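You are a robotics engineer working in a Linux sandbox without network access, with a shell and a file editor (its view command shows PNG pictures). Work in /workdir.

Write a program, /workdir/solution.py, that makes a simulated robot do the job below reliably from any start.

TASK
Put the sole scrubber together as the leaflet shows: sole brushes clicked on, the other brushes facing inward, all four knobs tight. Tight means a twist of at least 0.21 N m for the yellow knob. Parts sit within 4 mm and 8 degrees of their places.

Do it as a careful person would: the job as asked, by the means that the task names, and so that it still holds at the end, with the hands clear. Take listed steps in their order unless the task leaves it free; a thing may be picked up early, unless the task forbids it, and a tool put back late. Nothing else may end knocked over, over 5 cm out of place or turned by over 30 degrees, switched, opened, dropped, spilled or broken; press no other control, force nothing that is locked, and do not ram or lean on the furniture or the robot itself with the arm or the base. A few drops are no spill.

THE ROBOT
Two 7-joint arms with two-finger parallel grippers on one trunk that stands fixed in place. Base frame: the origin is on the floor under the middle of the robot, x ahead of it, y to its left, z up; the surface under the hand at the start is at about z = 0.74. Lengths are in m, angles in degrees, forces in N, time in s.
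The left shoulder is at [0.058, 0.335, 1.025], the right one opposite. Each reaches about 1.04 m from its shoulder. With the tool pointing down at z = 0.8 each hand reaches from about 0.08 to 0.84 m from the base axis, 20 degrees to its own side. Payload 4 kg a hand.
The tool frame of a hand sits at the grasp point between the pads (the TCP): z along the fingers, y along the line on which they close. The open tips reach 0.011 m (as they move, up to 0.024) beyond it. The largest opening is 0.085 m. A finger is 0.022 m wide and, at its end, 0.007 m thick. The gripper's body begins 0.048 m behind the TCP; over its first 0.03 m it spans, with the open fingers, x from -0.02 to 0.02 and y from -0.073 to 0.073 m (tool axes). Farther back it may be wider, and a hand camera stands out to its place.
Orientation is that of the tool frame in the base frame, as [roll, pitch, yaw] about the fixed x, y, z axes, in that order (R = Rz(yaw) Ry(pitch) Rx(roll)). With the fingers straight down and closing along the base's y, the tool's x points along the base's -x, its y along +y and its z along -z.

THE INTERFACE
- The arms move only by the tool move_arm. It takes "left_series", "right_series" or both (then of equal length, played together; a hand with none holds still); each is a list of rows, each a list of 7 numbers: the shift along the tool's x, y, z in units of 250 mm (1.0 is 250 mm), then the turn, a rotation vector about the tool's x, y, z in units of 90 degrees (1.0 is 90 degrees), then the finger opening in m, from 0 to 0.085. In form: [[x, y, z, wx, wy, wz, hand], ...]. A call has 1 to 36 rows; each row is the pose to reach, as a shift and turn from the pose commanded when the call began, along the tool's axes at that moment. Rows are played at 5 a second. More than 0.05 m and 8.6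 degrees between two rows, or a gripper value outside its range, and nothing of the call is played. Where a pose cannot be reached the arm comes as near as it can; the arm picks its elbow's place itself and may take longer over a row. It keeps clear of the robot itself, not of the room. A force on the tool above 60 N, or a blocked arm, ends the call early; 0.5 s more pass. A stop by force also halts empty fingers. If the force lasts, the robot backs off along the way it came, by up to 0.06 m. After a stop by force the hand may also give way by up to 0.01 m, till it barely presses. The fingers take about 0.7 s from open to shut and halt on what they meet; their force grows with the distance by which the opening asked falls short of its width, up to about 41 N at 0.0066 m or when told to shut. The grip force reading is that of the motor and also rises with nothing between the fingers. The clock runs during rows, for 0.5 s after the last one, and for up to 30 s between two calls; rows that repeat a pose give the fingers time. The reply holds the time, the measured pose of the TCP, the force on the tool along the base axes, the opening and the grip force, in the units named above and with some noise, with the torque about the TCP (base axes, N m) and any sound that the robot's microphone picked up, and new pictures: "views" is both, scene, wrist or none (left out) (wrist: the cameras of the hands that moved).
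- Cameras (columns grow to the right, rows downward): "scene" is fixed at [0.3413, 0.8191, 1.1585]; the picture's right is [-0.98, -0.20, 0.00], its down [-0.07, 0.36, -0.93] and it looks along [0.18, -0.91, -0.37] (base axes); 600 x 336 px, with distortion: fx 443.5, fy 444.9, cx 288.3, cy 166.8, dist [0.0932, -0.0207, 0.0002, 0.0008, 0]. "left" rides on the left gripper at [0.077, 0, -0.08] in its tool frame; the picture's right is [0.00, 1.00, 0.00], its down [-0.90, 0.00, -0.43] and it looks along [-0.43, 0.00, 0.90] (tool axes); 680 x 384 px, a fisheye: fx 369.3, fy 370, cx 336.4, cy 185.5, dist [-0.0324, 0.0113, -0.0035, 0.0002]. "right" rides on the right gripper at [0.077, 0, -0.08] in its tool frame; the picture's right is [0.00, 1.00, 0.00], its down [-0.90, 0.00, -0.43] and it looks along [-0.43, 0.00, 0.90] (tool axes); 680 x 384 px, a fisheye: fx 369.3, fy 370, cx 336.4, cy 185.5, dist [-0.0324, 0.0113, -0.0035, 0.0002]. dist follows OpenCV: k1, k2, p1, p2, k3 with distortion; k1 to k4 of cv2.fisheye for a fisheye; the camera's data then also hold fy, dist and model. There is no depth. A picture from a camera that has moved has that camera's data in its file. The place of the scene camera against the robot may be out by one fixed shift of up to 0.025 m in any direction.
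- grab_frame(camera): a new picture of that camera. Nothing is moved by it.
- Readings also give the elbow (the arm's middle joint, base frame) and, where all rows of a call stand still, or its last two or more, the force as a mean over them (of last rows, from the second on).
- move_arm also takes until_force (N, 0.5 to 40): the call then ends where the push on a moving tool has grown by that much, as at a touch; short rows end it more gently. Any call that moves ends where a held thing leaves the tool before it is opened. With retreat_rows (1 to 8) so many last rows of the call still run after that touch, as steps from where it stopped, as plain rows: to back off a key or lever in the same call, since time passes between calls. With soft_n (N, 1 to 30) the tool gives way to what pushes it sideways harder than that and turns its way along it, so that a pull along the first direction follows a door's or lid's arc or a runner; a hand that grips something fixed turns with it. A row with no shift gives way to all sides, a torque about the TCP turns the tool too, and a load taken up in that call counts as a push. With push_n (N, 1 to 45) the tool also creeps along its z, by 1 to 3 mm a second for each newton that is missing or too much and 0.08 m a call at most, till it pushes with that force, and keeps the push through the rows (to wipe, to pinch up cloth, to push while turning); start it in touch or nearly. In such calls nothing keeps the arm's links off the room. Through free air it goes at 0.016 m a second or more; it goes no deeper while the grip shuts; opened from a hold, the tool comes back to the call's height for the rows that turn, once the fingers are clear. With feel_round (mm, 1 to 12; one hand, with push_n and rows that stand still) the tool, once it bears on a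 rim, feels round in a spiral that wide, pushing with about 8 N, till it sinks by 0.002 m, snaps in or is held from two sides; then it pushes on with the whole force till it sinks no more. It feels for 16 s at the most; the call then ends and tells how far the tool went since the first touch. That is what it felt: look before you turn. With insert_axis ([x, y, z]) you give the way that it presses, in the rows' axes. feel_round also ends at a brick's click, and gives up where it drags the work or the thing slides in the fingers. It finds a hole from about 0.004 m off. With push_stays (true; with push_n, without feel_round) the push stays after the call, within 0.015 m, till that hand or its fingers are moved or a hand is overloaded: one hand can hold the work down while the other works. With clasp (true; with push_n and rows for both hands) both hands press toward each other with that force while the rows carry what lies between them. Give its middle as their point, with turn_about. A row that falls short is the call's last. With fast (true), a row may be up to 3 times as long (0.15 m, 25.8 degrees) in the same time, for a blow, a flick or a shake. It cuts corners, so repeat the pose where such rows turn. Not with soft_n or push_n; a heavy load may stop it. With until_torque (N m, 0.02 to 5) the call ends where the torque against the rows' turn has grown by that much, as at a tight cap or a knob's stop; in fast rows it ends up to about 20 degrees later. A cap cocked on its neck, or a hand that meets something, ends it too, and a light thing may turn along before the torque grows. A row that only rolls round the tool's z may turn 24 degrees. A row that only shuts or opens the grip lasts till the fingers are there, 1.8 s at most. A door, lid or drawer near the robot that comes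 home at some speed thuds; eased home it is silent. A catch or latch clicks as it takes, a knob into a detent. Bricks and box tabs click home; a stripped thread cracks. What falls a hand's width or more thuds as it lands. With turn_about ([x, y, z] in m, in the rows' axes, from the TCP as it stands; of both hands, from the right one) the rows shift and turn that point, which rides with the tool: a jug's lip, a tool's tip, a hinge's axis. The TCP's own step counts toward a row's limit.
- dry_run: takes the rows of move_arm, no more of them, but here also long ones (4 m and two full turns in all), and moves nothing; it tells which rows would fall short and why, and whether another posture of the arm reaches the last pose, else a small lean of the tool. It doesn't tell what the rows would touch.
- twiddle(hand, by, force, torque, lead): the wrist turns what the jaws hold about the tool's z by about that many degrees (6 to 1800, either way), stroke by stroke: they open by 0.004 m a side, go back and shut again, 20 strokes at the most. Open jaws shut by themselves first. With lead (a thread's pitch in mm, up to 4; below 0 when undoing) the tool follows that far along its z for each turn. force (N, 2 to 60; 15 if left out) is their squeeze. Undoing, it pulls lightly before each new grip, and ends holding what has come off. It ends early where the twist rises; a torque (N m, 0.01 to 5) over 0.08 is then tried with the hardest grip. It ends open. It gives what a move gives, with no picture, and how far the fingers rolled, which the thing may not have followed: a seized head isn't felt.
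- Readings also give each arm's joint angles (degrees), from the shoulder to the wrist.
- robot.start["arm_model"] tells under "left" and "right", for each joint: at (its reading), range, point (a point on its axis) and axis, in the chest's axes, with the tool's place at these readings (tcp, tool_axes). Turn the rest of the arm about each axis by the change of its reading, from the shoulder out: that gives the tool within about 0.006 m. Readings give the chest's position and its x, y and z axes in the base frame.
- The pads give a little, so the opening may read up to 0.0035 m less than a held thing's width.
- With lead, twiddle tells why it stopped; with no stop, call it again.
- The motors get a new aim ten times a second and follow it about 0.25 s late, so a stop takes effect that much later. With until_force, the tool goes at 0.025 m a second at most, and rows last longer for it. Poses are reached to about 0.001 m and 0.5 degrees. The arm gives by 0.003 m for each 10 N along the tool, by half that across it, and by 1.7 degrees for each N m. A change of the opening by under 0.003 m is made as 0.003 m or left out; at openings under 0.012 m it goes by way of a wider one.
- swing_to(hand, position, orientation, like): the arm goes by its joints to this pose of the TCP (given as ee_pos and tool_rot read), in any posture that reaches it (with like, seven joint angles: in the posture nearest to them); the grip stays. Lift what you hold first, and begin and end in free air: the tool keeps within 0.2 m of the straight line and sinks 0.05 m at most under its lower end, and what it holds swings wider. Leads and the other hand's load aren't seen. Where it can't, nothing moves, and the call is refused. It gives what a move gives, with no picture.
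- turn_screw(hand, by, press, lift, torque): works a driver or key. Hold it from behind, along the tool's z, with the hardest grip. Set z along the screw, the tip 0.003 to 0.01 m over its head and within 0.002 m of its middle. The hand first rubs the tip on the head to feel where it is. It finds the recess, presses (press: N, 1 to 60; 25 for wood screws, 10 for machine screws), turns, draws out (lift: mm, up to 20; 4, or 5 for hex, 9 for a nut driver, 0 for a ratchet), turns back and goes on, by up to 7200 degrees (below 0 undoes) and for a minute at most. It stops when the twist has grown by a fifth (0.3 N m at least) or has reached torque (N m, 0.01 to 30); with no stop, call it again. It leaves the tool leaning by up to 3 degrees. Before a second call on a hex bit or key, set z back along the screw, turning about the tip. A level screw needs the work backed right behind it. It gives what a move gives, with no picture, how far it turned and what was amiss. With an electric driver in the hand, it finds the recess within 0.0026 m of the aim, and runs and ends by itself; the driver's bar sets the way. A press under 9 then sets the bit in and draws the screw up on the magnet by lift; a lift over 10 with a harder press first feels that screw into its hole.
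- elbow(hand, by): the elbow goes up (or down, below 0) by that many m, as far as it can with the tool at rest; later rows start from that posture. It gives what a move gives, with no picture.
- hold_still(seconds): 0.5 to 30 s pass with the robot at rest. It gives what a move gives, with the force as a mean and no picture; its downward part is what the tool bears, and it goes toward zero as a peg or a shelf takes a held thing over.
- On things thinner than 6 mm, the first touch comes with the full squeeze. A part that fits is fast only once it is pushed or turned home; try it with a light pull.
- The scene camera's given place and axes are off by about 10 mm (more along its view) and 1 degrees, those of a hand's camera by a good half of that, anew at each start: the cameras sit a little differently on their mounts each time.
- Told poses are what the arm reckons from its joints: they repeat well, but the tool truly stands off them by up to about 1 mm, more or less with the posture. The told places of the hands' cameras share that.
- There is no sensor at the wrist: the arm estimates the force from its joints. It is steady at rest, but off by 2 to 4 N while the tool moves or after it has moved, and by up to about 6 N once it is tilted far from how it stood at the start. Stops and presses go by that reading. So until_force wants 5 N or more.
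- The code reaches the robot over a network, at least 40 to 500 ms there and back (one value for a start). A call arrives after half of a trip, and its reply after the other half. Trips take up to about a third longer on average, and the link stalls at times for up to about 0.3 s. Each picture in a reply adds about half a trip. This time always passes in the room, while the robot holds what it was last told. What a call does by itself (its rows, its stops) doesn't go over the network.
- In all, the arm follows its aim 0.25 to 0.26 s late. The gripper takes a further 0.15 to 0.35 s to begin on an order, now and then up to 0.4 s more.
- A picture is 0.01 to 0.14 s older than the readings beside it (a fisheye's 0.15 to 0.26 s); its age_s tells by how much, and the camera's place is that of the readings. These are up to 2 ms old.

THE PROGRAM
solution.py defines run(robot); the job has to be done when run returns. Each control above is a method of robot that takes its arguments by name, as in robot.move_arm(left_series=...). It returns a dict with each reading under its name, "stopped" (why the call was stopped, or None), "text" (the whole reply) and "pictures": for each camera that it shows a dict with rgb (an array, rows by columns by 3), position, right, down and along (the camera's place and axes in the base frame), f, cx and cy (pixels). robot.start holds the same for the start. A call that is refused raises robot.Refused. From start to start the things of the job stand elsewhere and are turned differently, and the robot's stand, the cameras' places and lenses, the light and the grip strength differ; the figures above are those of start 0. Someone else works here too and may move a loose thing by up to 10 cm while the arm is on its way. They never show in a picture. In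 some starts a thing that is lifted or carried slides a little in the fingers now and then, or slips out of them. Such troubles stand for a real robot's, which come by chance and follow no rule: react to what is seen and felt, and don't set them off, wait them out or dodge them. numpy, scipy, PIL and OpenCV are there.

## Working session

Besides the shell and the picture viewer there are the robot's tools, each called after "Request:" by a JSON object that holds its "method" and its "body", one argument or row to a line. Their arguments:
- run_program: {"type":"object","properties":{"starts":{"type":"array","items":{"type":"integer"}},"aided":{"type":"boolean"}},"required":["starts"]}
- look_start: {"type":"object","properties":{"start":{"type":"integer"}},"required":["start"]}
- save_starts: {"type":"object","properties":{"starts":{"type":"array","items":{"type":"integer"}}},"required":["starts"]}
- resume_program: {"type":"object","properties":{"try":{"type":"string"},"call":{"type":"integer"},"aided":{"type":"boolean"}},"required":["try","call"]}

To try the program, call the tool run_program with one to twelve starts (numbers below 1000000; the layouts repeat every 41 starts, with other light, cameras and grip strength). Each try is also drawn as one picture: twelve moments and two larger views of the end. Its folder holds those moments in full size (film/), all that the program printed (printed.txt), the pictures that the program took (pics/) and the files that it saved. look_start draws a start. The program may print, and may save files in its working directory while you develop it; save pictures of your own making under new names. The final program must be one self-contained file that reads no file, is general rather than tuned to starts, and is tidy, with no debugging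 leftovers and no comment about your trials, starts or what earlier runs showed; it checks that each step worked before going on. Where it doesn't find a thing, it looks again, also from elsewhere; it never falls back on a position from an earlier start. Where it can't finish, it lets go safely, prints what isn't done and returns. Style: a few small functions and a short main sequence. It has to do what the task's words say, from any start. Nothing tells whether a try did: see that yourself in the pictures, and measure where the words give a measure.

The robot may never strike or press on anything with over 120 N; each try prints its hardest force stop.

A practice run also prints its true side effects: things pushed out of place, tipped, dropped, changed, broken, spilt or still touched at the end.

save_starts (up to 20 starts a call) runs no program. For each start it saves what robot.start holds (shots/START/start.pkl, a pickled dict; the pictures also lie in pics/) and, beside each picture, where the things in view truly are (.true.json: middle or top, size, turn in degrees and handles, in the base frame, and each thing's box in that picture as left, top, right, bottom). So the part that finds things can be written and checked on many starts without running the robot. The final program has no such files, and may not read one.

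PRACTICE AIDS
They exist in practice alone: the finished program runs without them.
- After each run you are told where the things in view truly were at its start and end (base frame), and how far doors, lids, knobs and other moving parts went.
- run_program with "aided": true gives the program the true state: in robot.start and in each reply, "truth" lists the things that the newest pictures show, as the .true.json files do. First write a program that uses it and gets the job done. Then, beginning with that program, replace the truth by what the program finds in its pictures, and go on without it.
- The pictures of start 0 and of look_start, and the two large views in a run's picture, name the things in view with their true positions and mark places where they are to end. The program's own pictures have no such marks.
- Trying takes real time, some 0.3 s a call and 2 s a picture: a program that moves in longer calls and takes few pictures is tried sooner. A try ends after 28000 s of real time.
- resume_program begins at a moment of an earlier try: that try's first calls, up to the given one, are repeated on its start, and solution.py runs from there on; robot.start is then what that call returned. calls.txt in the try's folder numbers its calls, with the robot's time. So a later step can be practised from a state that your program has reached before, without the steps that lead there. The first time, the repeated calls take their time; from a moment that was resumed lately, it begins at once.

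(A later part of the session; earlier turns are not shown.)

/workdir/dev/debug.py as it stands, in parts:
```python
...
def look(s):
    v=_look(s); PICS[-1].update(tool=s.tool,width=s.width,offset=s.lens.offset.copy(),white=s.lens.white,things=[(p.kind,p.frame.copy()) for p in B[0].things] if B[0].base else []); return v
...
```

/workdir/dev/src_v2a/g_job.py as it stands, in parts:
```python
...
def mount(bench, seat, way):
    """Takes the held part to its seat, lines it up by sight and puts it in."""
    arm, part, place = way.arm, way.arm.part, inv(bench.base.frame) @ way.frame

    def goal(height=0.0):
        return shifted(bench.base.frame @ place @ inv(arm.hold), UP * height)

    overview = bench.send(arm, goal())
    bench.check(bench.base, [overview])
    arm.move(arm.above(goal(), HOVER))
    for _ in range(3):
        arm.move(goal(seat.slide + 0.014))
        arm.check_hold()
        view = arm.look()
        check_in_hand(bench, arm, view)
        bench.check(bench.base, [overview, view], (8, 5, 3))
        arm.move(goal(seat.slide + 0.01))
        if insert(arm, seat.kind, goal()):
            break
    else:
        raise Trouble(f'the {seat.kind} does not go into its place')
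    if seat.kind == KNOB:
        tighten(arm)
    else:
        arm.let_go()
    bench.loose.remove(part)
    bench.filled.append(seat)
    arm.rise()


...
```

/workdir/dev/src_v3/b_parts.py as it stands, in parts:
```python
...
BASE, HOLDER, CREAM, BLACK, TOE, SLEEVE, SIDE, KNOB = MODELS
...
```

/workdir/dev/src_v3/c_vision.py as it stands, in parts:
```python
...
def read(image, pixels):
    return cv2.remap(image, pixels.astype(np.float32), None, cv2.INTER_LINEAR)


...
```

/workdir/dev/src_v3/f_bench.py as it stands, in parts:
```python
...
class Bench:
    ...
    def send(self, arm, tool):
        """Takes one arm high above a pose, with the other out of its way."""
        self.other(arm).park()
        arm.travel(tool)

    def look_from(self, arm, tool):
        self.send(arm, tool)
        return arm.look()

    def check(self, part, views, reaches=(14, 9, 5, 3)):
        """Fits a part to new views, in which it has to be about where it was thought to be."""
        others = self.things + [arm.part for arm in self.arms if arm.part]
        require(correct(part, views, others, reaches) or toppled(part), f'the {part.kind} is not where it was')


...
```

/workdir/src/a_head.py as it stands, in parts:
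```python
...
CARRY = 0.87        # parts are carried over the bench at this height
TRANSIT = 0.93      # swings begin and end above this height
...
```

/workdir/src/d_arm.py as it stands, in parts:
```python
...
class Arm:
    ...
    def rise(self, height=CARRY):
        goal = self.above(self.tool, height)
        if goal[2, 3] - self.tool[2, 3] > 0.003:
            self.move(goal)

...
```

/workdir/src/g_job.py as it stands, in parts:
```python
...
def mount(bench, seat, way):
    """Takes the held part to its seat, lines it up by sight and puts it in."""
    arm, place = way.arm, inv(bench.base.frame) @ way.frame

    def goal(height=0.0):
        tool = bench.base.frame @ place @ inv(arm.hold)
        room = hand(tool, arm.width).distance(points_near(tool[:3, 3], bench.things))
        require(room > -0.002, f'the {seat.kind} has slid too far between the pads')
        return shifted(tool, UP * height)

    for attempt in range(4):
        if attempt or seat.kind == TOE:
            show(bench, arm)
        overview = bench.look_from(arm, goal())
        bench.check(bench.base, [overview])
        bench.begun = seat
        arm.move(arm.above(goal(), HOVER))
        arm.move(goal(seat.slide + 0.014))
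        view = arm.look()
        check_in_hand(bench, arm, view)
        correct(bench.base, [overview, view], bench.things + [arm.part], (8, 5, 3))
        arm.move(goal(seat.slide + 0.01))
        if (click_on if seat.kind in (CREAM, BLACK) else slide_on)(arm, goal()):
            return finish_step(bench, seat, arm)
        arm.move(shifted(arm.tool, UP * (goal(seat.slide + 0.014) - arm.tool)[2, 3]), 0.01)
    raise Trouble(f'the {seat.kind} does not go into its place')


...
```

```bash
cd /workdir && cat src/e_plan.py src/f_bench.py
```

```text
# ---------------------------------------------------------------- planning

Way = namedtuple('Way', 'cost arm grip frame')      # an arm has a grip on a part that is at a frame
Route = namedtuple('Route', 'cost pick put')


def cheapest(choices):
    return min((choice for choice in choices if choice and choice[0] < np.inf), key=lambda choice: choice[0], default=None)


def without(things, *parts):
    return [thing for thing in things if thing not in parts]


def points_near(place, things):
    """Points on the things that a hand at that place could meet."""
    points = np.vstack([np.zeros((0, 3))] + [thing.skin for thing in things])
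    return points[(norm(points - place, axis=1) < 0.22) & (points[:, 2] > TABLE + 0.002)]


def crowding(tool, opening, points):
    """A cost that grows as a hand that comes to a pose nears the points, and is infinite if it meets them or the table."""
    gripper = hand(tool, opening)
    if gripper.corners[:, 2].min() < TABLE:
        return np.inf
    room = min(gripper.distance(points), 0.02)
    if room > 0.0005 and tilt(tool) < 175:
        room = min(room, hand(backed(tool, 0.055), opening).distance(points))
    return 0.008 / (room + 0.004) if room > 0.0005 else np.inf


def ways(arms, part, grips, things):
    """The easiest way for each arm and grip to hold a part among the things, and to lift it clear."""
    points, frames = points_near(part.middle, without(things, part)), twins(part.kind, part.frame)
    rise = UP * (HOVER - part.corners[:, 2].min())
    for grip, arm in product(grips, arms):
        tools = [(frame @ grip.frame, frame) for frame in frames if tilt(frame @ grip.frame) > STEEPEST]
        strains = [(arm.strain(shifted(tool, rise)), tool, frame) for tool, frame in tools]
        best = Way(np.inf, arm, grip, None)
        for strain, tool, frame in sorted(strains, key=lambda entry: entry[0]):
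            if grip.cost + strain + 0.5 < best.cost and arm.strain(tool) < np.inf:
                cost = grip.cost + strain + crowding(tool, grip.opening, points) + arm.doubt(tool)
                best = cheapest([best, Way(cost, arm, grip, frame)]) or best
        if best.cost < np.inf:
            yield best


def seat_ways(arms, seat, base, things):
    """The ways to put a part into its seat; a knob has to be held from straight above."""
    grips = [grip for grip in pinches(seat.kind, 0) if seat.kind != KNOB or tilt(grip.frame) > 179]
    return ways(arms, Part(seat.kind, base.frame @ seat.frame), grips, things)


def pick_ways(arms, part, things):
    return ways(arms, part, grips_on(part), things)


def same_hand(picks, puts):
    """The cheapest route by one arm with one grip."""
    return cheapest(Route(pick.cost + put.cost, pick, put) for pick, put in product(picks, puts)
                    if pick.arm is put.arm and pick.grip is put.grip)


def meeting(giver, given, taker, taken):
    """The cost and the pose of a part in mid-air where one arm can take it from the other by these grips."""
    first, second = given[:3, 2], taken[:3, 2]
    across, below = unit(first - second), unit(first + second)
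    choices = []
    for yaw, lean, x in product((0, 20, -20), (0, 20, 40), (0.5, 0.56)):
        turn = rot(UP, yaw) @ rot(Y, -lean) @ np.c_[-Y * giver.sign, -UP, X * giver.sign]
        frame = pose((x, 0, 0.99), turn @ np.c_[across, below, np.cross(across, below)].T)
        cost = giver.strain(frame @ given) + taker.strain(frame @ taken) + taker.strain(backed(frame @ taken, 0.13))
        choices.append((cost, frame))
    return cheapest(choices) or (np.inf, None)


def two_hands(picks, puts):
    """The cheapest route with a pick by one arm and a put by the other, with room for both hands on the part."""
    best = Route(np.inf, None, None)
    for pick, put in sorted(product(picks, puts), key=lambda pair: pair[0].cost + pair[1].cost):
        given, taken, cost = pick.grip, put.grip, pick.cost + put.cost
        if pick.arm is not put.arm and cost + 2 < best.cost and -0.9 < given.frame[:3, 2] @ taken.frame[:3, 2] < 0.6:
            room = hand(taken.frame, taken.opening).distance(hand(given.frame, given.opening).skin)
            if room > 0.006:
                cost += 0.02 / room + meeting(pick.arm, given.frame, put.arm, taken.frame)[0]
                best = cheapest([best, Route(cost, pick, put)]) or best
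    return cheapest([best])


def route(picks, puts):
    """The cheapest route by one hand or, for a brush that has toppled, by two."""
    return same_hand(picks, puts) or two_hands([pick for pick in picks if pick.grip.use == 'pass'], puts)


def overhang(part, area):
    """How far a part stands out of the patch between two corners."""
    return np.abs(part.corners[:, :2] - np.clip(part.corners[:, :2], *area)).max()


def free_places(area, kind, turn, things, margin):
    """Parts of a kind on bare spots between two corners of the bench, those before the robot's middle first."""
    for spot in sorted(plane(*area, 0.02, TABLE).reshape(-1, 3), key=lambda spot: norm(spot[:2] - (0.5, 0))):
        points = points_near(spot, things)
        if norm(points[:, :2] - spot[:2], axis=1).min(initial=1) > margin + 0.012:
            for yaw in range(0, PERIOD.get(kind, 360) if turn is UPRIGHT else 360, 30):
                part = resting(kind, rot(UP, yaw) @ turn, spot)
                if overhang(part, area) < 0.015 and part.distance(points) > margin:
                    yield part


def handy(arms, part, things, puts):
    """Whether a part can be mounted from where it lies or, if it is a small one that has toppled, be stood up."""
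    picks = list(pick_ways(arms, part, things))
    if part.kind in (KNOB, SLEEVE) and toppled(part):
        return any(tilt(pick.grip.frame) > STEEPEST for pick in picks)
    return bool(route(picks, puts))


def removal(bench, kind, picks, base, shunned=()):
    """A bare place and a route to it by one of the picks; it keeps clear of the scrubber with its base at that pose."""
    seats, things = [seat for seat in bench.unfilled if seat.kind == kind], [*bench.things, base, *shunned]
    finished = things + [Part(seat.kind, base.frame @ seat.frame) for seat in bench.unfilled]
    earlier = [base] + [Part(seat.kind, base.frame @ seat.frame) for seat in takewhile(lambda seat: seat.kind != kind, LEAFLET)]
    puts = [way for seat in seats for way in seat_ways(bench.arms, seat, base, earlier)]
    for choosy, rest, margin in product((True, False), RESTS[kind], (0.04, 0.022, 0.012)):
        frames = twins(kind, pose(turn=rest.turn))
        fitting = [pick for pick in picks if any(tilt(frame @ pick.grip.frame) > STEEPEST for frame in frames)][:8]
        for place in islice(free_places(bench.area, kind, rest.turn, finished, margin), 150 if fitting else 0):
            best = cheapest(same_hand([pick], ways([pick.arm], place, [pick.grip], things)) for pick in fitting)
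            if best and (not choosy or handy(bench.arms, place, finished, puts)):
                return place, best
    return None, None


def within_reach(arms, base):
    """Whether the arms can get at the seats that are hardest to reach, with the base at that pose."""
    return all(any(seat_ways(arms, seat, base, [])) for seat in reversed(LEAFLET) if seat.kind in (KNOB, TOE))


def ahead_of(base, shift, things):
    """The things that the base would come too near if it were shifted so."""
    moved = Part(BASE, shifted(base.frame, shift))
    return [thing for thing in things if moved.distance(thing.skin) < min(0.012, base.distance(thing.skin) - 0.002)]


def base_shift(bench):
    """A shift of the base that brings all its seats well within reach, short and with little in its way."""
    def bother(shift):
        weights = [{KNOB: 0.03, SLEEVE: 0.03}.get(part.kind, 0.08) for part in ahead_of(bench.base, shift, bench.loose)]
        return norm(shift * (1, 1.5, 1)) + sum(weights)

    shifts = [np.array([x, y, 0]) / 100 for x in range(-12, 0) for y in range(-6, 7)]
    for shift in sorted(shifts, key=bother):
        if not ahead_of(bench.base, shift, bench.holders):
            if within_reach(bench.arms, Part(BASE, shifted(bench.base.frame, shift + X * 0.008))):
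                return shift
    raise Trouble('the base cannot be brought within reach')


def choose(bench):
    """A route, part and seat for the leaflet's next step, out of the pairing of parts and seats that is cheapest in all."""
    kind, things = bench.unfilled[0].kind, bench.things
    picks = {part: list(pick_ways(bench.arms, part, things)) for part in bench.loose if part.kind == kind}
    require(picks, f'a {kind} is not in sight')
    puts = [(seat, list(seat_ways(bench.arms, seat, bench.base, things))) for seat in bench.unfilled if seat.kind == kind]
    table = [[(route(found, fitting), part, seat) for seat, fitting in puts] for part, found in picks.items()]
    pairings = [[row[column] for row, column in zip(table, order) if row[column][0]]
                for order in permutations(range(len(puts)), len(picks))]
    best = min(pairings, key=lambda pairing: (-len(pairing), sum(choice[0].cost for choice in pairing)))
    return min(best, key=lambda choice: choice[0].cost, default=None)


def in_the_way(bench, part, seat):
    """Another part that lies in the seat, or that could no longer be gripped with the seat filled."""
    things, filled = without(bench.things, part), bench.seated(seat)
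    for other in without(bench.loose, part):
        room = filled.distance(other.skin)
        if room < 0.15 and any(pick_ways(bench.arms, other, things)):
            if room < 0.003 or not any(pick_ways(bench.arms, other, things + [filled])):
                return other


def neighbours(bench, part):
    """The loose parts next to a part; a toe brush that stands is best left alone."""
    others = [other for other in without(bench.loose, part) if other.kind != TOE or toppled(other)]
    return sorted(others, key=lambda other: part.distance(other.skin))[:3]


def first_to_move(bench, parts):
    """One of these parts that can be gripped or, if all are hemmed in, the first of the neighbours that have to go."""
    for count, part in product((0, 1, 2), parts):
        for gone in permutations(neighbours(bench, part), count):
            order = [*gone, part]
            if all(any(pick_ways(bench.arms, thing, without(bench.things, *order[:turn]))) for turn, thing in enumerate(order)):
                return order[0]


def slides(bench, part):
    """The shifts by which a part could slide over the bench without running into anything."""
    points = points_near(part.middle, without(bench.things, part))
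    room, edge = min(part.distance(points), 0.004) - 0.001, max(overhang(part, bench.area), 0.015)
    for bearing in range(0, 360, 30):
        for length in (0.008, 0.016, 0.024, 0.032, 0.045, 0.06):
            moved = Part(part.kind, shifted(part.frame, rot(UP, bearing) @ X * length))
            if moved.distance(points) < room or overhang(moved, bench.area) > edge:
                break
            yield moved


def slide_ways(bench, part, moved):
    """The ways for the shut fingertips to stay on top of a part while it slides: their cost, arm and first pose."""
    points, shift = points_near(part.middle, without(bench.things, part)), moved.middle - part.middle
    top = [*part.middle[:2], part.corners[:, 2].max()]
    for yaw, pitch, arm in product(range(0, 360, 45), (0, 20, 40), bench.arms):
        first = backed(pose(top, down(yaw, pitch)), finger_reach(0))
        cost = arm.strain(shifted(first, UP * 0.1)) + arm.strain(shifted(first, shift)) + pitch / 10
        if cost < np.inf:
            yield cost + crowding(shifted(first, UP * 0.003), 0, points) + crowding(shifted(first, shift), 0, points), arm, first


def best_slide(bench, parts):
    """The slide of one of these parts, or of its neighbour, that lets the fingers at one of them best."""
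    choices = []
    for slid in {*parts, *(other for part in parts for other in neighbours(bench, part)[:1])}:
        for moved in slides(bench, slid):
            things, wanted = without(bench.things, slid) + [moved], [moved if part is slid else part for part in parts]
            after = cheapest(pick for part in wanted for pick in pick_ways(bench.arms, part, things))
            choices += [(after.cost, slid, moved)] if after else []
    for _, slid, moved in sorted(choices, key=lambda choice: choice[0]):
        way = cheapest(slide_ways(bench, slid, moved))
        if way:
            return slid, moved.middle - slid.middle, *way[1:]
    raise Trouble(f'the {parts[0].kind} cannot be gripped where it is')


# ---------------------------------------------------------------- the bench

# Where the left hand takes its pictures of the bench (x, y, z, yaw, pitch); the right hand mirrors it.
OVERVIEWS = [(0.47, 0.25, 1.06, 0, 25), (0.66, 0.25, 1.06, 0, 25), (0.62, 0.04, 1.0, -90, 20), (0.56, 0, 1.02, 75, 10)]
CLOSE_UPS = [(0.42, 0.08, 0.97, 0, 25), (0.44, 0.36, 0.97, 0, 25), (0.66, 0.38, 0.97, 0, 25), (0.64, 0.1, 0.97, 0, 25)]


class Bench:
    """The arms, and what is known of the things before them."""

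    def __init__(self, robot):
        self.arms = [Arm(robot, 'left'), Arm(robot, 'right')]
        self.base = self.area = None      # area: two corners of the patch on which the parts lay
        self.holders, self.loose, self.filled = [], [], []
        self.begun = None      # the seat to which a part was brought without the step being finished

    @property
    def unfilled(self):
        return [seat for seat in LEAFLET if not any(seat is other for other in self.filled)]

    @property
    def things(self):
        return [self.base, *self.holders, *self.loose, *map(self.seated, self.filled)]

    def missing(self, kind):
        return sum(seat.kind == kind for seat in self.unfilled) - sum(part.kind == kind for part in self.loose)

    def seated(self, seat):
        return Part(seat.kind, self.base.frame @ seat.frame)

    def other(self, arm):
        return self.arms[arm is self.arms[0]]

    def send(self, arm, tool):
        """Takes one arm high above a pose, with the other out of its way."""
        self.other(arm).park()
        arm.travel(tool)

    def look_from(self, arm, tool):
        self.send(arm, tool)
        return arm.look()

    def check(self, part, views, reaches=(14, 9, 5, 3)):
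        """Fits a part to new views, in which it has to be about where it was thought to be."""
        others = self.things + [arm.part for arm in self.arms if arm.part]
        require(correct(part, views, others, reaches) or toppled(part), f'the {part.kind} is not where it was')


def survey(bench, stations):
    for arm in bench.arms:
        arm.spread(WIDEST)
    return [bench.look_from(arm, pose((x, y * arm.sign, z), down(yaw * arm.sign, pitch)))
            for arm in bench.arms for x, y, z, yaw, pitch in stations]


def locate_base(bench, views):
    rough = next(sightings(BASE, RESTS[BASE][0], views, WHOLE_BENCH), None)
    require(rough, 'the base is not in sight')
    if bench.area is None:
        for arm in bench.arms:
            bench.base = calibrate(arm.lens, [view for view in views if view.lens is arm.lens], rough)
    else:
        quarters = [rough.frame @ pose(turn=rot(UP, turn)) for turn in (0, 90, 180, 270)]
        turn = min(quarters, key=lambda frame: turn_between(frame, bench.base.frame))
        trials = [Part(BASE, frame) for frame in (bench.base.frame, turn)]
        for bench.base in trials:
            fit([bench.base], views, bench.things, (24, 14, 9, 5, 3))
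        bench.base = max(trials, key=lambda base: base.match)
    require(bench.base.match > 0.45, 'the base is not in full sight')


def locate_parts(bench, views, thorough):
    """Finds the parts that are still loose and tells whether all are there; only a thorough search minds every rest."""
    bench.loose = []
    locate_base(bench, views)
    plate = bench.base.corners[:, :2]
    raised = [Patch(floor, plate.min(0) - 0.03, plate.max(0) + 0.03) for floor in FLOORS[1:]]
    for kind in (SIDE, TOE, KNOB, BLACK, CREAM, SLEEVE):
        rests = RESTS[kind] if thorough or kind == TOE else RESTS[kind][:1]
        bench.loose += find(kind, bench.missing(kind), views, bench.things, rests, [WHOLE_BENCH, *raised * thorough])
    if not bench.holders:
        standing = [Part(HOLDER, shifted(part.frame, UP * (TABLE - part.frame[2, 3])))
                    for part in bench.loose if part.kind == TOE and tilt(part.frame) < 12]
        bench.holders = standing or find(HOLDER, 1, views, bench.things, RESTS[HOLDER], [WHOLE_BENCH])
    return len(bench.loose) == len(bench.unfilled)


def refine(bench, views):
    """Sharpens the lenses on the parts with clean edges, and then all poses."""
    crisp = [bench.base] + [part for part in bench.loose if part.kind in (KNOB, SLEEVE, SIDE) and tilt(part.frame) < 1]
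    for arm in bench.arms if bench.area is None else []:
        fit(crisp, [view for view in views if view.lens is arm.lens], bench.things, (4, 3), arm.lens)
    fit([bench.base, *bench.loose], views, bench.things, (4, 3))


def study_toe_brush(bench, views):
    """A toe brush that lies on its bristles hides them from above, so it is looked at from both sides."""
    for toe in [part for part in bench.loose if part.kind == TOE and tilt(part.frame) > 12]:
        for arm in bench.arms:
            turns = [rot(UP, arm.sign * bearing) for bearing in (90, 70, 110, 50, 130)]
            tools = [pose(toe.middle + turn @ (0.24, 0, 0.2), turn @ down(0, -20)) for turn in turns]
            views = views + [bench.look_from(arm, tool) for tool in [tool for tool in tools if arm.strain(tool) < 0.7][:1]]
        bench.loose.remove(toe)
        patches = [Patch(floor, toe.middle - 0.1, toe.middle + 0.1) for floor in FLOORS[FLOORS < toe.middle[2] - 0.012]]
        bench.loose += find(TOE, 1, views, bench.things, RESTS[TOE], patches) or [toe]


def take_stock(bench):
    """Looks the bench over; from nearer as well if a part is missing, or if it is not the first time."""
    views = survey(bench, OVERVIEWS)
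    if bench.area is not None or not locate_parts(bench, views, thorough=False):
        views += survey(bench, CLOSE_UPS)
        locate_parts(bench, views, thorough=True)
    refine(bench, views)
    study_toe_brush(bench, views)
    if bench.area is None:
        middles = np.array([thing.middle[:2] for thing in bench.things])
        bench.area = np.maximum(middles.min(0), (0, -0.36)), np.minimum(middles.max(0) + (0.03, 0.02), (0.73, 0.36))
```

```bash
cd /workdir && cat src/c_vision.py; cat make.sh; cat dev/ev.sh; cat dev/debug.py | head -150
```

```text
# ---------------------------------------------------------------- seeing

class Lens:
    """What is learnt about a hand camera: how it sits on its mount, and its colour cast."""

    def __init__(self):
        self.offset, self.white = np.zeros(6), None


class View:
    """One picture of a hand camera, as maps of how much each pixel shows each colour."""

    def __init__(self, picture, lens, gripper):
        self.picture, self.lens = picture, lens
        self.told = np.array([picture['right'], picture['down'], picture['along']], float).T
        self.free = np.ones(picture['rgb'].shape[:2], np.float32)
        for solid in gripper.solids[:7]:
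            shadow = self.pixels(carry(gripper.frame, solid.skin))
            cv2.fillConvexPoly(self.free, cv2.convexHull(shadow.astype(np.int32)), 0)
        self.free = cv2.erode(self.free, np.ones((5, 5) if lens.offset.any() else (25, 25)))
        self.colours = self.sort_colours()

    @property
    def centre(self):
        return self.picture['position'] + self.told @ self.lens.offset[:3]

    @property
    def axes(self):
        return self.told @ cv2.Rodrigues(self.lens.offset[3:])[0]

    def pixels(self, points):
        local, picture = (points - self.centre) @ self.axes, self.picture
        radius = np.hypot(local[..., 0], local[..., 1]) + 1e-9
        angle = np.minimum(np.arctan2(radius, local[..., 2]), 1.5)
        scale = angle * np.polyval([*picture['dist'][::-1], 1], angle * angle) / radius
        return local[..., :2] * scale[..., None] * (picture['f'], picture['fy']) + (picture['cx'], picture['cy'])

    def table_colour(self, logs):
        pixels = self.pixels(plane((0.42, -0.3), (0.8, 0.24), 0.005, TABLE))
        seen = read(logs, pixels)[read(self.free, pixels) == 1]
        return np.median(seen[seen.min(1) >= np.percentile(seen.min(1), 60)], 0)

    def sort_colours(self):
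        logs = np.log(cv2.GaussianBlur(self.picture['rgb'].astype(np.float32) + 10, (0, 0), 0.7))
        if self.lens.white is None:
            self.lens.white = self.table_colour(logs)
        logs -= self.lens.white
        light, red, blue = logs.mean(2), logs[..., 0] - logs[..., 1], logs[..., 2] - logs[..., 1]
        tint = np.hypot(red, blue)
        pale, hole = ramp(tint, 0.22, 0.12) * ramp(light, -0.5, -0.2), dark_spots(np.exp(light))
        rim = 1 - cv2.dilate(hole, np.ones((3, 3)))
        ground = cv2.morphologyEx(blur(light, 1), cv2.MORPH_OPEN, cv2.getStructuringElement(cv2.MORPH_ELLIPSE, (45, 45)))
        return {
            'green': ramp(-red, 0.06, 0.24) * ramp(-blue, -0.02, 0.06),
            'yellow': ramp(-blue, 0.1, 0.65) * ramp(cv2.erode(blue, np.ones((5, 5))), -0.5, -0.6),
            'wood': ramp(-blue, 0.08, 0.26) * ramp(red, 0.02, 0.12) * ramp(red, 0.5, 0.38) * ramp(blue, -0.68, -0.55),
            'red': ramp(red + blue, 0.08, 0.35) * ramp(red, 0.08, 0.25),
            'blue': ramp(blue, 0.14, 0.34) * ramp(light, -0.3, -0.6),
            'black': ramp(np.exp(light), 0.6, 0.3) * ramp(tint, 0.22, 0.12),
            'cream': ramp(blur(red - blue, 1), 0.04, 0.12) * ramp(tint, 0.32, 0.24) * ramp(light, 0.15, 0.0),
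            'bore': hole * ramp(blur(pale * rim, 2) / (blur(rim, 2) + 1e-6), 0.3, 0.6),
            'shine': ramp(light - ground, 0.08, 0.28) * ramp(light, -0.15, 0.05) * ramp(tint, 0.16, 0.1),
            'rough': ramp(blur(np.abs(light - blur(light, 1.5)), 1.5), 0.015, 0.045),
            'hole': hole,
            'pale': pale,
        }


def read(image, pixels):
    return cv2.remap(image, pixels.astype(np.float32), None, cv2.INTER_LINEAR)


def blur(image, sigma):
    return cv2.GaussianBlur(image, (0, 0), sigma)


def plane(low, high, cell, height):
    """A level grid of points; rows run along x, columns along y."""
    axes = [np.arange(low[i], high[i], cell) for i in (0, 1)]
    return np.stack(np.meshgrid(*axes, height, indexing='ij'), -1)[:, :, 0]


def dark_spots(grey):
    """How much each pixel belongs to a small round patch that is darker than what surrounds it."""
    spots = np.zeros_like(grey)
    for size in (17, 45):
        dark = ramp(grey / cv2.morphologyEx(grey, cv2.MORPH_CLOSE, np.ones((size, size))), 0.85, 0.5)
        _, labels, boxes, _ = cv2.connectedComponentsWithStats((dark > 0.5).astype(np.uint8))
        longest = boxes[:, 2:4].max(1)
        compact = (longest < size) & (boxes[:, 4] > 0.3 * longest ** 2)
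        spots = np.maximum(spots, dark * cv2.dilate(compact[labels].astype(np.uint8), np.ones((5, 5))))
    return spots


def hidden(eye, points, part, solid, others):
    """Which points of a solid other solids hide from the eye, or merge with by having its colour."""
    blocks = [(other, block) for other in {part, *others} for block in other.solids
              if not block.facing and not (other is part and (block is solid or not block.colour))]
    if not blocks:
        return np.zeros(len(points), bool)
    axes = np.array([other.frame[:3, :3] for other, _ in blocks])
    middles = np.array([carry(other.frame, block.middle) for other, block in blocks])
    halves = np.array([block.half * (1 if len(block.corners) == 8 else (0.85, 0.85, 1)) for _, block in blocks]) - 3e-4
    start, rays = (eye - middles)[:, None] @ axes, (points - eye) @ axes + 1e-9
    near, far = (-halves[:, None] - start) / rays, (halves[:, None] - start) / rays
    enter, leave = np.minimum(near, far).max(2), np.maximum(near, far).min(2)
    alike = np.array([[block.colour == solid.colour] for _, block in blocks])
    return ((enter < leave) & (leave > 0) & ((enter < 0.995) | alike)).any(0)


def outline(view, part, solid, others):
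    """Points of the solid's outline that the view shows, with their pixels and outward directions."""
    corners = carry(part.frame, solid.corners)
    local = (corners - view.centre) @ view.axes
    if local[:, 2].min() < 0.01 or (solid.facing and unit(view.centre - corners[0]) @ part.frame[:3, 2] * solid.facing < 0.3):
        return [], [], []
    hull = corners[cv2.convexHull((local[:, :2] / local[:, 2:]).astype(np.float32), returnPoints=False).ravel()]
    sides = np.roll(hull, -1, 0) - hull
    counts = np.ceil(norm(sides, axis=1) / 0.004 + 1e-6).astype(int)
    along = np.repeat(sides, counts, 0)
    points = np.repeat(hull, counts, 0) + along * np.concatenate([(np.arange(n) + 0.5) / n for n in counts])[:, None]
    pixels = view.pixels(points)
    outward = (view.pixels(points + along * 0.01) - pixels)[:, ::-1] * (1, -1)
    outward /= norm(outward, axis=1)[:, None] + 1e-9
    shown = read(view.free, pixels[:, None] + outward[:, None] * [[-3], [3]]).min(1) == 1
    if shown.any():
        shown[shown] = ~hidden(view.centre, points[shown], part, solid, others)
    return points[shown], pixels[shown], outward[shown]


def edge_misses(view, part, others, reach):
    """Outline points, their outward directions, and how many pixels farther out the colour really ends."""
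    found = [(np.zeros((0, 3)), np.zeros((0, 2)), np.zeros(0))]
    steps = np.arange(-reach - 2, reach + 2.25, 0.5)
    places = steps[4:-4] + 0.25
    for solid in part.solids:
        points, pixels, outward = outline(view, part, solid, others) if solid.colour else ([], [], [])
        if len(points):
            soft = 2.5 if solid.colour == 'shine' else 1
            total = np.cumsum(read(view.colours[solid.colour], pixels[:, None] + outward[:, None] * steps[:, None] * soft), 1)
            drop = (2 * total[:, 4:-4] - total[:, :-8] - total[:, 8:]) / 4
            best = np.argmax(drop - 0.2 * np.abs(places) / reach, 1)
            near = np.maximum(drop, 0) ** 4 * (np.abs(places - places[best, None]) < 1.6) + 1e-12
            misses = (near * places).sum(1) / near.sum(1) + 0.5
            found.append((points, outward / soft, np.where(drop.max(1) > 0.35, misses, np.nan)))
    return [np.concatenate(column) for column in zip(*found)]


def fit(parts, views, others=(), reaches=(10, 7, 4, 3), lens=None, freedom=ON_TABLE):
    """Moves the parts, and the lens if one is given, till their outlines lie on the edges in the views."""
    ends = 6 + freedom.shape[1] * np.arange(len(parts) + 1)
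    stiffness = np.diag([1e5] * 3 + [100] * 3)
    for reach in reaches:
        normal, pull = np.zeros((ends[-1], ends[-1])), np.zeros(ends[-1])
        normal[:6, :6] = stiffness / 10
        for part, first, last in zip(parts, ends, ends[1:]):
            normal[first:last, first:last] = freedom.T @ stiffness @ freedom
            middle, part.hits, part.shown = part.middle, 0, 0
            for view in views:
                points, outward, misses = edge_misses(view, part, others, reach)
                part.hits += np.sum(np.abs(misses) < max(2, 0.4 / norm(view.centre - middle)))
                part.shown += len(misses)
                points, outward, misses = (column[np.isfinite(misses)] for column in (points, outward, misses))
                nudged = view.pixels(points + np.eye(3)[:, None] * 1e-4) - view.pixels(points)
                slope = (nudged * outward).sum(2).T / 1e-4
                rows = np.zeros((len(points), ends[-1]))
                rows[:, first:last] = np.c_[slope, np.cross(points - middle, slope)] @ freedom
                if lens:
                    rows[:, :6] = -np.c_[slope @ view.told, np.cross(points - view.centre, slope) @ view.axes]
                telling = norm(slope @ freedom[:3], axis=1) > 0.35 * norm(slope, axis=1)
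                weighted = rows.T * telling / (1 + (misses / (reach / 3)) ** 2)
                normal += weighted @ rows
                pull += weighted @ misses
        step = np.linalg.solve(normal, pull)
        for part, first, last in zip(parts, ends, ends[1:]):
            twist = freedom @ step[first:last]
            part.frame = shifted(turned(part.frame, twist[3:], np.degrees(norm(twist[3:])), part.middle), twist[:3])
        if lens:
            lens.offset = lens.offset + step[:6]


def correct(part, views, others, reaches, freedom=ON_TABLE):
    """Fits a part to the views, but keeps its old pose and says so if the newest view speaks against the fit."""
    before = part.frame
    fit([part], views, others, reaches, freedom=freedom)
    fit([part], views[-1:], others, (3,), freedom=NO_WAY)
    if part.match < 0.45 or part.shown < 8:
        part.frame = before
    return part.match >= 0.45 or part.shown < 8


def top_map(views, colour, grid):
    """How much of a colour the views show at the points of a grid; views from above count most."""
    total = weights = 0
    for view in views:
        pixels, rays = view.pixels(grid), view.centre - grid
        weight = (read(view.free, pixels) == 1) * (rays[..., 2] / norm(rays, axis=2)) ** 4
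        total, weights = total + weight * read(view.colours[colour], pixels), weights + weight
    return (total / (weights + 1e-6)).astype(np.float32)


def paint(image, points, corner, cell):
    """Marks the convex area that the points span on a map seen from above."""
    cells = np.round((points[:, :2] - corner)[:, ::-1] / cell * 16).astype(np.int32)
    return cv2.fillConvexPoly(image, cv2.convexHull(cells), 1, shift=4)


def stencil(part, colour, cell):
    """Weights for a top map: plus on the part's solids of that colour, minus on a band round them."""
    size = int(np.abs(part.corners[:, :2]).max() / cell) + 6
    inside = np.zeros((2 * size + 1, 2 * size + 1), np.uint8)
    for solid in part.solids:
        if solid.colour == colour:
            paint(inside, carry(part.frame, solid.corners), -size * cell, cell)
    band = cv2.dilate(inside, np.ones((9, 9))) - cv2.dilate(inside, np.ones((3, 3)))
    return (inside / inside.sum() - band / band.sum()).astype(np.float32)


def islands(top, longest):
    """A top map without the patches that are longer than so many cells."""
    _, labels, boxes, _ = cv2.connectedComponentsWithStats((top > 0.55).astype(np.uint8))
    return top * cv2.dilate((boxes[:, 2:4].max(1) < longest)[labels].astype(np.uint8), np.ones((3, 3)))


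Patch = namedtuple('Patch', 'floor low high')      # a level place to search: its height and two corners
WHOLE_BENCH = Patch(TABLE, np.array([0.32, -0.54]), np.array([0.92, 0.54]))


def sightings(kind, rest, views, patch):
    """Rough poses of parts of a kind that rest like that on a patch, the likeliest first."""
    cell = {BASE: 0.005, SLEEVE: 0.0015}.get(kind, 0.0025)
    model = resting(kind, rest.turn, floor=patch.floor)
    telling = [model.solids[number] for number in rest.telling]
    grid = plane(patch.low, patch.high, cell, carry(model.frame, telling[-1].middle)[2])
    maps = {solid.colour: top_map(views, solid.colour, grid) for solid in telling}
    if 'shine' in maps:
        maps['shine'] = islands(maps['shine'], 0.052 / cell)
    period = PERIOD.get(kind, 360) if abs(rest.turn[2, 2]) > 0.99 else 180 if kind == SLEEVE else 360
    yaws = np.arange(0, period, 30 if period == 30 else 10)
    scores = np.array([np.min([cv2.filter2D(top, -1, stencil(resting(kind, rot(UP, yaw) @ rest.turn), colour, cell),
                                            borderType=cv2.BORDER_CONSTANT) for colour, top in maps.items()], 0)
                       for yaw in yaws])
    while scores.max() > (0.45 if 'shine' in maps else 0.15):
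        turn, row, column = np.unravel_index(scores.argmax(), scores.shape)
        yield resting(kind, rot(UP, yaws[turn]) @ rest.turn, grid[row, column], patch.floor)
        alike = np.abs((yaws - yaws[turn] + 180) % 360 - 180) < (55 if period == 360 else 361)
        room = int(0.02 / cell)
        scores[alike, max(row - room, 0):row + room + 1, max(column - room, 0):column + room + 1] = 0


def bristle_colour(brush, views):
    """How far the views have their colour where a brush's bristles should show; that tells its head from its foot."""
    bristles, seen = brush.solids[1], [np.zeros(20)]
    points = carry(brush.frame, bristles.skin)
    for view in views:
        pixels = view.pixels(points)[None]
        shown = (read(view.free, pixels)[0] == 1) & ~hidden(view.centre, points, brush, bristles, [])
        seen.append(read(view.colours[bristles.colour], pixels)[0, shown])
    return np.concatenate(seen).mean()


def grain(sole, views):
    """From -1 to 1, how far the views are rough on a sole brush's bristles and smooth on its plate."""
    scores = []
    for solid, sign in zip(sole.solids, (-1, 1)):
        spine = carry(sole.frame, solid.middle + Y * np.linspace(-0.06, 0.06, 25)[:, None])
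        if spine[12, 2] > sole.middle[2] - 0.004:
            scores.append(sign * (2 * top_map(views, 'rough', spine[None] + UP * 0.008).mean() - 1))
    return np.mean(scores)


def propped(part):
    """Whether a part leans or lies on something, instead of resting on a floor."""
    nearest = max(rest.turn[2] @ part.frame[2, :3] for rest in RESTS[part.kind])
    return nearest < np.cos(np.radians(7)) or np.abs(part.corners[:, 2].min() - FLOORS).min() > 0.005


def merit(part, views):
    """How well a fitted part explains the views."""
    score = (part.hits - 70 * propped(part)) / (part.shown + 10)
    if part.solids is FALLEN_SLEEVE:
        return score - 0.12
    if part.kind in (TOE, SIDE):
        return score * (1 + bristle_colour(part, views))
    if part.kind in (CREAM, BLACK):
        return score + 0.3 * (grain(part, views) if toppled(part) else min(grain(part, views), 0) + 0.5)
    return score


def likeliest(tried, views, known):
    """The best of some fitted parts; if none fits well, they are also tried leaning or lying on something."""
    ranked = sorted(tried, key=lambda part: -merit(part, views))
    loosened = [Part(part.kind, part.frame) for part in ranked[:10] if ranked[0].match < 0.8]
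    for part in loosened:
        fit([part], views, known, (20, 14, 10, 7, 4, 3, 3), freedom=ANY_WAY)
    loosened = [part for part in loosened if propped(part) and part.corners[:, 2].min() > TABLE - 0.005]
    return max(ranked[:1] + loosened, key=lambda part: merit(part, views), default=None)


def find(kind, count, views, known, rests, patches):
    """Up to so many parts of a kind, in any of these rests and patches, that the views show besides the known ones."""
    def new(part):
        alike = [other for other in known + found if MODELS[other.kind][0].colour == MODELS[kind][0].colour]
        return all(other.distance(part.middle) > 0.004 for other in alike)

    tried, found = [], []
    for rest, patch in product(rests if count else [], patches):
        fresh = filter(new, islice(sightings(kind, rest, views, patch), 80))
        tried += islice(fresh, count + 4 if kind != TOE and abs(rest.turn[2, 2]) > 0.99 else 4 * count + 4)
    while len(found) < count:
        for part in tried:
            if not found or norm(part.middle - found[-1].middle) < 0.1:
                fit([part], views, known + found)
        best = likeliest(list(filter(new, tried)), views, known + found)
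        if not best or not new(best) or merit(best, views) < 0.5:
            break
        found.append(best)
        tried = list(filter(new, tried))
    return found


def calibrate(lens, views, rough):
    """Learns how a lens sits from its views of the base, and returns the base; each quarter turn is tried."""
    trials = []
    for turn in (0, 90, 180, 270):
        base, lens.offset = Part(BASE, rough.frame @ pose(turn=rot(UP, turn))), np.zeros(6)
        fit([base], views, reaches=(24, 14))
        fit([base], views, reaches=(20, 14, 10, 7, 4, 3), lens=lens)
        trials.append((base, lens.offset))
    base, lens.offset = max(trials, key=lambda trial: trial[0].match)
    return base


#!/bin/bash
# make.sh [dev]  -> solution.py
cd /workdir
cat src/[a-y]_*.py > solution.py
if [ -n "$1" ]; then cat dev/common.py dev/debug.py >> solution.py; echo "$2" >> solution.py; fi
python3 -m py_compile solution.py && wc -l solution.py
#!/bin/bash
# ev.sh RUNPREFIX : notable events of runs
cd /workdir
for r in runs/$1*; do echo "== $r $(grep END $r/log.txt | head -1)"; grep -h "TROUBLE\|OFF_POST\|REFUSED\|AGAINST\|^ *[0-9]* \(relocate\|slide \|drag_base\|hand_over\)\|SLID.*False\|feel_round\|ODD\|TIGHT\|Traceback" $r/log.txt | sed 's/#[0-9]* move_ . {.push_n.: \([0-9]*\), .feel_round.*/round\1/' | cut -c1-90 | sed 's/  */ /g' | paste -sd'|'; done

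# ---- dev only
import pickle, time, traceback
LOG=[None]; TRUTH=[[]]; NOW=[0]; STOP=[None]; QUICK=[False]; PICS=[]; B=[None]
T0=time.time()
def log(*a):
    if a[0] in('STOCK','END','take_stock','fill_next_seat'): a=(a[0],'real %.0f cpu %.0f'%(time.time()-T0,time.process_time()),*a[1:])
    if LOG[0] is None: LOG[0]=open('log.txt','w')
    print('%6.0f'%NOW[0],*a,file=LOG[0],flush=True)
class Spy:
    def __init__(s,r): s.r=r; s.start=r.start; s.Refused=r.Refused; s.n=0
    def __getattr__(s,name):
        def f(**k):
            s.n+=1
            try: r=getattr(s.r,name)(**k)
            except s.Refused as e: log('REFUSED',name,str(e)[:80]); raise
            if r.get('truth'): TRUTH[0]=r['truth']
            NOW[0]=r.get('time_s',NOW[0])
            if name!='grab_frame':
                side=k.get('hand') or ('left' if 'left_series' in k else 'right')
                extra=[l[:160] for l in r['text'].split('\n') if not l.startswith(('stop','time_s','left_','right_','chest','left joints','right joints'))]
                opts={a:b for a,b in k.items() if a in('until_force','push_n','feel_round','by')}
                log('   #%d'%s.n,name[:5],side[0],opts or '',np.round(r[side+'_ee_pos'],4).tolist(),[round(a) for a in r[side+'_tool_rot']],'w',r[side+'_grip_width'],'F',[round(a) for a in r[side+'_contact_force']],'J',[round(a) for a in r[side+'_joint angles']][2::2],(r['stopped'] or '')[:110],extra or '')
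            else:
                PICS.append(dict(r['pictures'][k['camera']],side=k['camera'],truth=r.get('truth'),n=s.n))
                log('   #%d look %s pic%d'%(s.n,k['camera'][0],len(PICS)-1))
            return r
        return f
def wrap(name,after=None):
    g=globals()[name]
    def f(*a,**k):
        log(name,*[getattr(x,'kind',None) or getattr(x,'side','') for x in a if hasattr(x,'kind') or hasattr(x,'side')])
        r=g(*a,**k)
        if after: after(*a)
        if STOP[0] and STOP[0](name,B[0]): raise KeyboardInterrupt
        return r
    globals()[name]=f
def alltruth():
    T=[]
    for p in PICS[::-1][:8]:
        for t in p['truth'] or []:
            if kind_of(t['name']) and not any(o['name']==t['name'] and np.linalg.norm(np.array(o['centre'])-t['centre'])<.012 for o in T): T.append(t)
    return T
wrap('take_stock',lambda b:log('STOCK',*['\n        %s %s %s'%(p.kind,p.middle.round(3),err(p,alltruth())) for p in [b.base]+b.holders+b.loose],*['\n        ODD %s %s yaw %s tilt %s'%(t['name'],t['centre'],t['yaw'],t['tilt']) for t in alltruth() if t['tilt']>8]))
_cih=check_in_hand
def check_in_hand(b,arm,v):
    h=arm.hold; n=err(arm.part,TRUTH[0]); _cih(b,arm,v)
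    log('INHAND before',n,'TAKEN' if arm.hold is not h else '')
for n in 'slide show pick straddle hand_over put_down relocate drag_base click_on slide_on mount fill_next_seat free_hands finish_step'.split(): wrap(n)
_tighten=tighten
def tighten(arm,h):
    if not QUICK[0]: n=_tighten(arm,h); log('TIGHT',n); return n
    arm.part=None; arm.heard=''; arm.call('twiddle',hand=arm.side,by=60,force=15,torque=.45,lead=1.25); arm.opening=arm.width; require('thud' not in arm.heard,'a knob came off its post'); return 6
_correct=correct
def correct(part,*a,**k):
    before=part.frame.copy(); r=_correct(part,*a,**k)
    log('CHECK',part.kind,'moved %.1f'%(gap(before,part.frame)*1000),err(part,TRUTH[0]),'' if r else 'AGAINST'); return r
_fit=fit
def fit(parts,views,others=(),reaches=(10,7,4,3),lens=None,freedom=ON_TABLE):
    f=parts[0].corners; _fit(parts,views,others,reaches,lens,freedom)
    if reaches==(20,14,9,5,3): log('SEATED',parts[0].kind,'miss %.1f'%(1000*norm(parts[0].corners-f,axis=1)[4:8].max()),err(parts[0],TRUTH[0]))
_slide_on=slide_on
def slide_on(arm,goal):
    r=_slide_on(arm,goal); log('SLID',arm.part.kind,r,((arm.tool-goal)[:3,3]*1000).round(1),'turn %.1f'%turn_between(arm.tool,goal)); return r
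def first(kind):
    L=[s for s in LEAFLET if s.kind==kind]; LEAFLET[:]=L+[s for s in LEAFLET if s.kind!=kind]
_on_post=on_post
def on_post(arm):
    r=_on_post(arm); log('ON_POST' if r else 'OFF_POST'); return r
_look=Arm.look
def look(s):
    v=_look(s); PICS[-1].update(tool=s.tool,width=s.width,offset=s.lens.offset.copy(),white=s.lens.white,things=[(p.kind,p.frame.copy()) for p in B[0].things] if B[0].base else []); return v
Arm.look=look
_init=Bench.__init__
def init(s,r): _init(s,r); B[0]=s
Bench.__init__=init
_T=Trouble.__init__
def tinit(s,m):
    _T(s,m); log('TROUBLE',m)
Trouble.__init__=tinit
SKIP=[False]
_choose=choose
def choose(b):
    while SKIP[0] and len(b.unfilled)>1 and not any(p.kind==b.unfilled[0].kind for p in b.loose):
        log('SKIP',b.unfilled[0].kind); b.filled.append(b.unfilled[0])
    r=_choose(b)
    if r: log('CHOSE',r[1].kind,r[1].middle.round(3),*['%s p%.0f'%(w.arm.side,180-tilt(w.frame@w.grip.frame)) for w in r[0][1:]],'cost %.1f'%r[0].cost)
    return r
STATES={}; RESUME=[None]; DROP=[]; RNG=np.random.default_rng(1); SPY=[None]
def snap(b,where):
    idx=lambda s:[i for i,o in enumerate(LEAFLET) if o is s][0]
    if b.base is None or any(a.part for a in b.arms): return
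    STATES[SPY[0].n]=dict(where=where,filled=[idx(s) for s in b.filled],begun=b.begun and idx(b.begun),base=b.base.frame.tolist(),holders=[p.frame.tolist() for p in b.holders],
        loose=[(p.kind,p.frame.tolist()) for p in b.loose],area=b.area and [a.tolist() for a in b.area],arms=[(a.lens.offset.tolist(),np.array(a.lens.white).tolist(),a.opening,a.parked) for a in b.arms])
    log('STATE',SPY[0].n,where)
_fns=fill_next_seat
def fill_next_seat(b): snap(b,'fill'); return _fns(b)
_ts=take_stock
def take_stock(b):
    if RESUME[0] and RESUME[0].pop('where',0) in('fill','stocked'): return
    snap(b,'stock'); _ts(b); snap(b,'stocked')
_init2=Bench.__init__
def init2(b,r):
    _init2(b,r); S=RESUME[0]; SPY[0]=r
    RNG.bit_generator.state=np.random.default_rng(int(r.start['left_ee_pos'][0]*1e4)+int(r.start['right_ee_pos'][1]*-1e4)).bit_generator.state
    if S:
        r.n=S['n']; b.filled=[LEAFLET[i] for i in S['filled']]; b.begun=None if S['begun'] is None else LEAFLET[S['begun']]; b.base=Part(BASE,np.array(S['base']))
        b.holders=[Part(HOLDER,np.array(f)) for f in S['holders']]; b.loose=[Part(k,np.array(f)) for k,f in S['loose']]; b.area=S['area'] and tuple(map(np.array,S['area']))
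        for a,(o,w,op,pk) in zip(b.arms,S['arms']): a.lens.offset,a.lens.white,a.opening,a.parked=np.array(o),np.float32(w),op,pk
Bench.__init__=init2
_mount=mount
def mount(b,seat,way):
    if seat.kind in DROP:
        DROP.remove(seat.kind); arm=way.arm
        toward=unit((arm.tool[:3,3]-way.frame[:3,3])*(1,1,0)); d=RNG.uniform(0,.07)*(RNG.random()<.7)
        g=shifted(way.frame@inv(arm.hold),toward*d+RNG.normal(size=3)*(.006,.006,0)); b.send(arm,g)
        if RNG.random()<.4: arm.move(arm.above(g,HOVER))
        arm.part=None; arm.fingers(arm.width+.02); raise Trouble('TESTDROP %s %.0f mm off'%(seat.kind,d*1000))
    return _mount(b,seat,way)
_run=run
def run(robot):
    np.set_printoptions(precision=4,suppress=True,linewidth=200)
    try: _run(Spy(robot))
    except KeyboardInterrupt: print('dev stop')
    except Exception: log(traceback.format_exc()); print(traceback.format_exc()[-400:])
    finally:
        for p in PICS: p['rgb']=cv2.imencode('.png',p['rgb'])[1] if False else None
        if B[0] and B[0].base: log('END',*['\n        FIN %s %s'%(p.kind,err(p,alltruth())) for p in []])
        pickle.dump(PICS,open('pics.pkl','wb')); pickle.dump(STATES,open('states.pkl','wb'))
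```

```bash
cd /workdir && cp -r src dev/src_v4 && python3 - <<'E'
p='src/g_job.py'; s=open(p).read()
old="""        overview = bench.look_from(arm, goal())
        bench.check(bench.base, [overview])
"""
new="""        bench.send(arm, goal())
        arm.rise(TRANSIT if seat.kind in (TOE, SIDE) else CARRY)      # these two hide much of the base from near
        overview = arm.look()
        bench.check(bench.base, [overview])
"""
assert old in s
open(p,'w').write(s.replace(old,new))
E
./make.sh dev "ATTEMPTS=8"; ls runs | tail -5; ls runs | sed 's/.*start//' | sort -n | uniq | awk '{printf "%s(%d) ", $1, $1%41}'
```

```text
1694 solution.py
040_start69
041_start42
041_start44
041_start46
041_start51
0(0) 1(1) 2(2) 3(3) 4(4) 5(5) 6(6) 7(7) 8(8) 9(9) 10(10) 11(11) 12(12) 13(13) 14(14) 15(15) 16(16) 17(17) 18(18) 19(19) 20(20) 21(21) 22(22) 23(23) 24(24) 25(25) 26(26) 27(27) 28(28) 29(29) 41(0) 42(1) 44(3) 46(5) 51(10) 57(16) 63(22) 69(28) 
```

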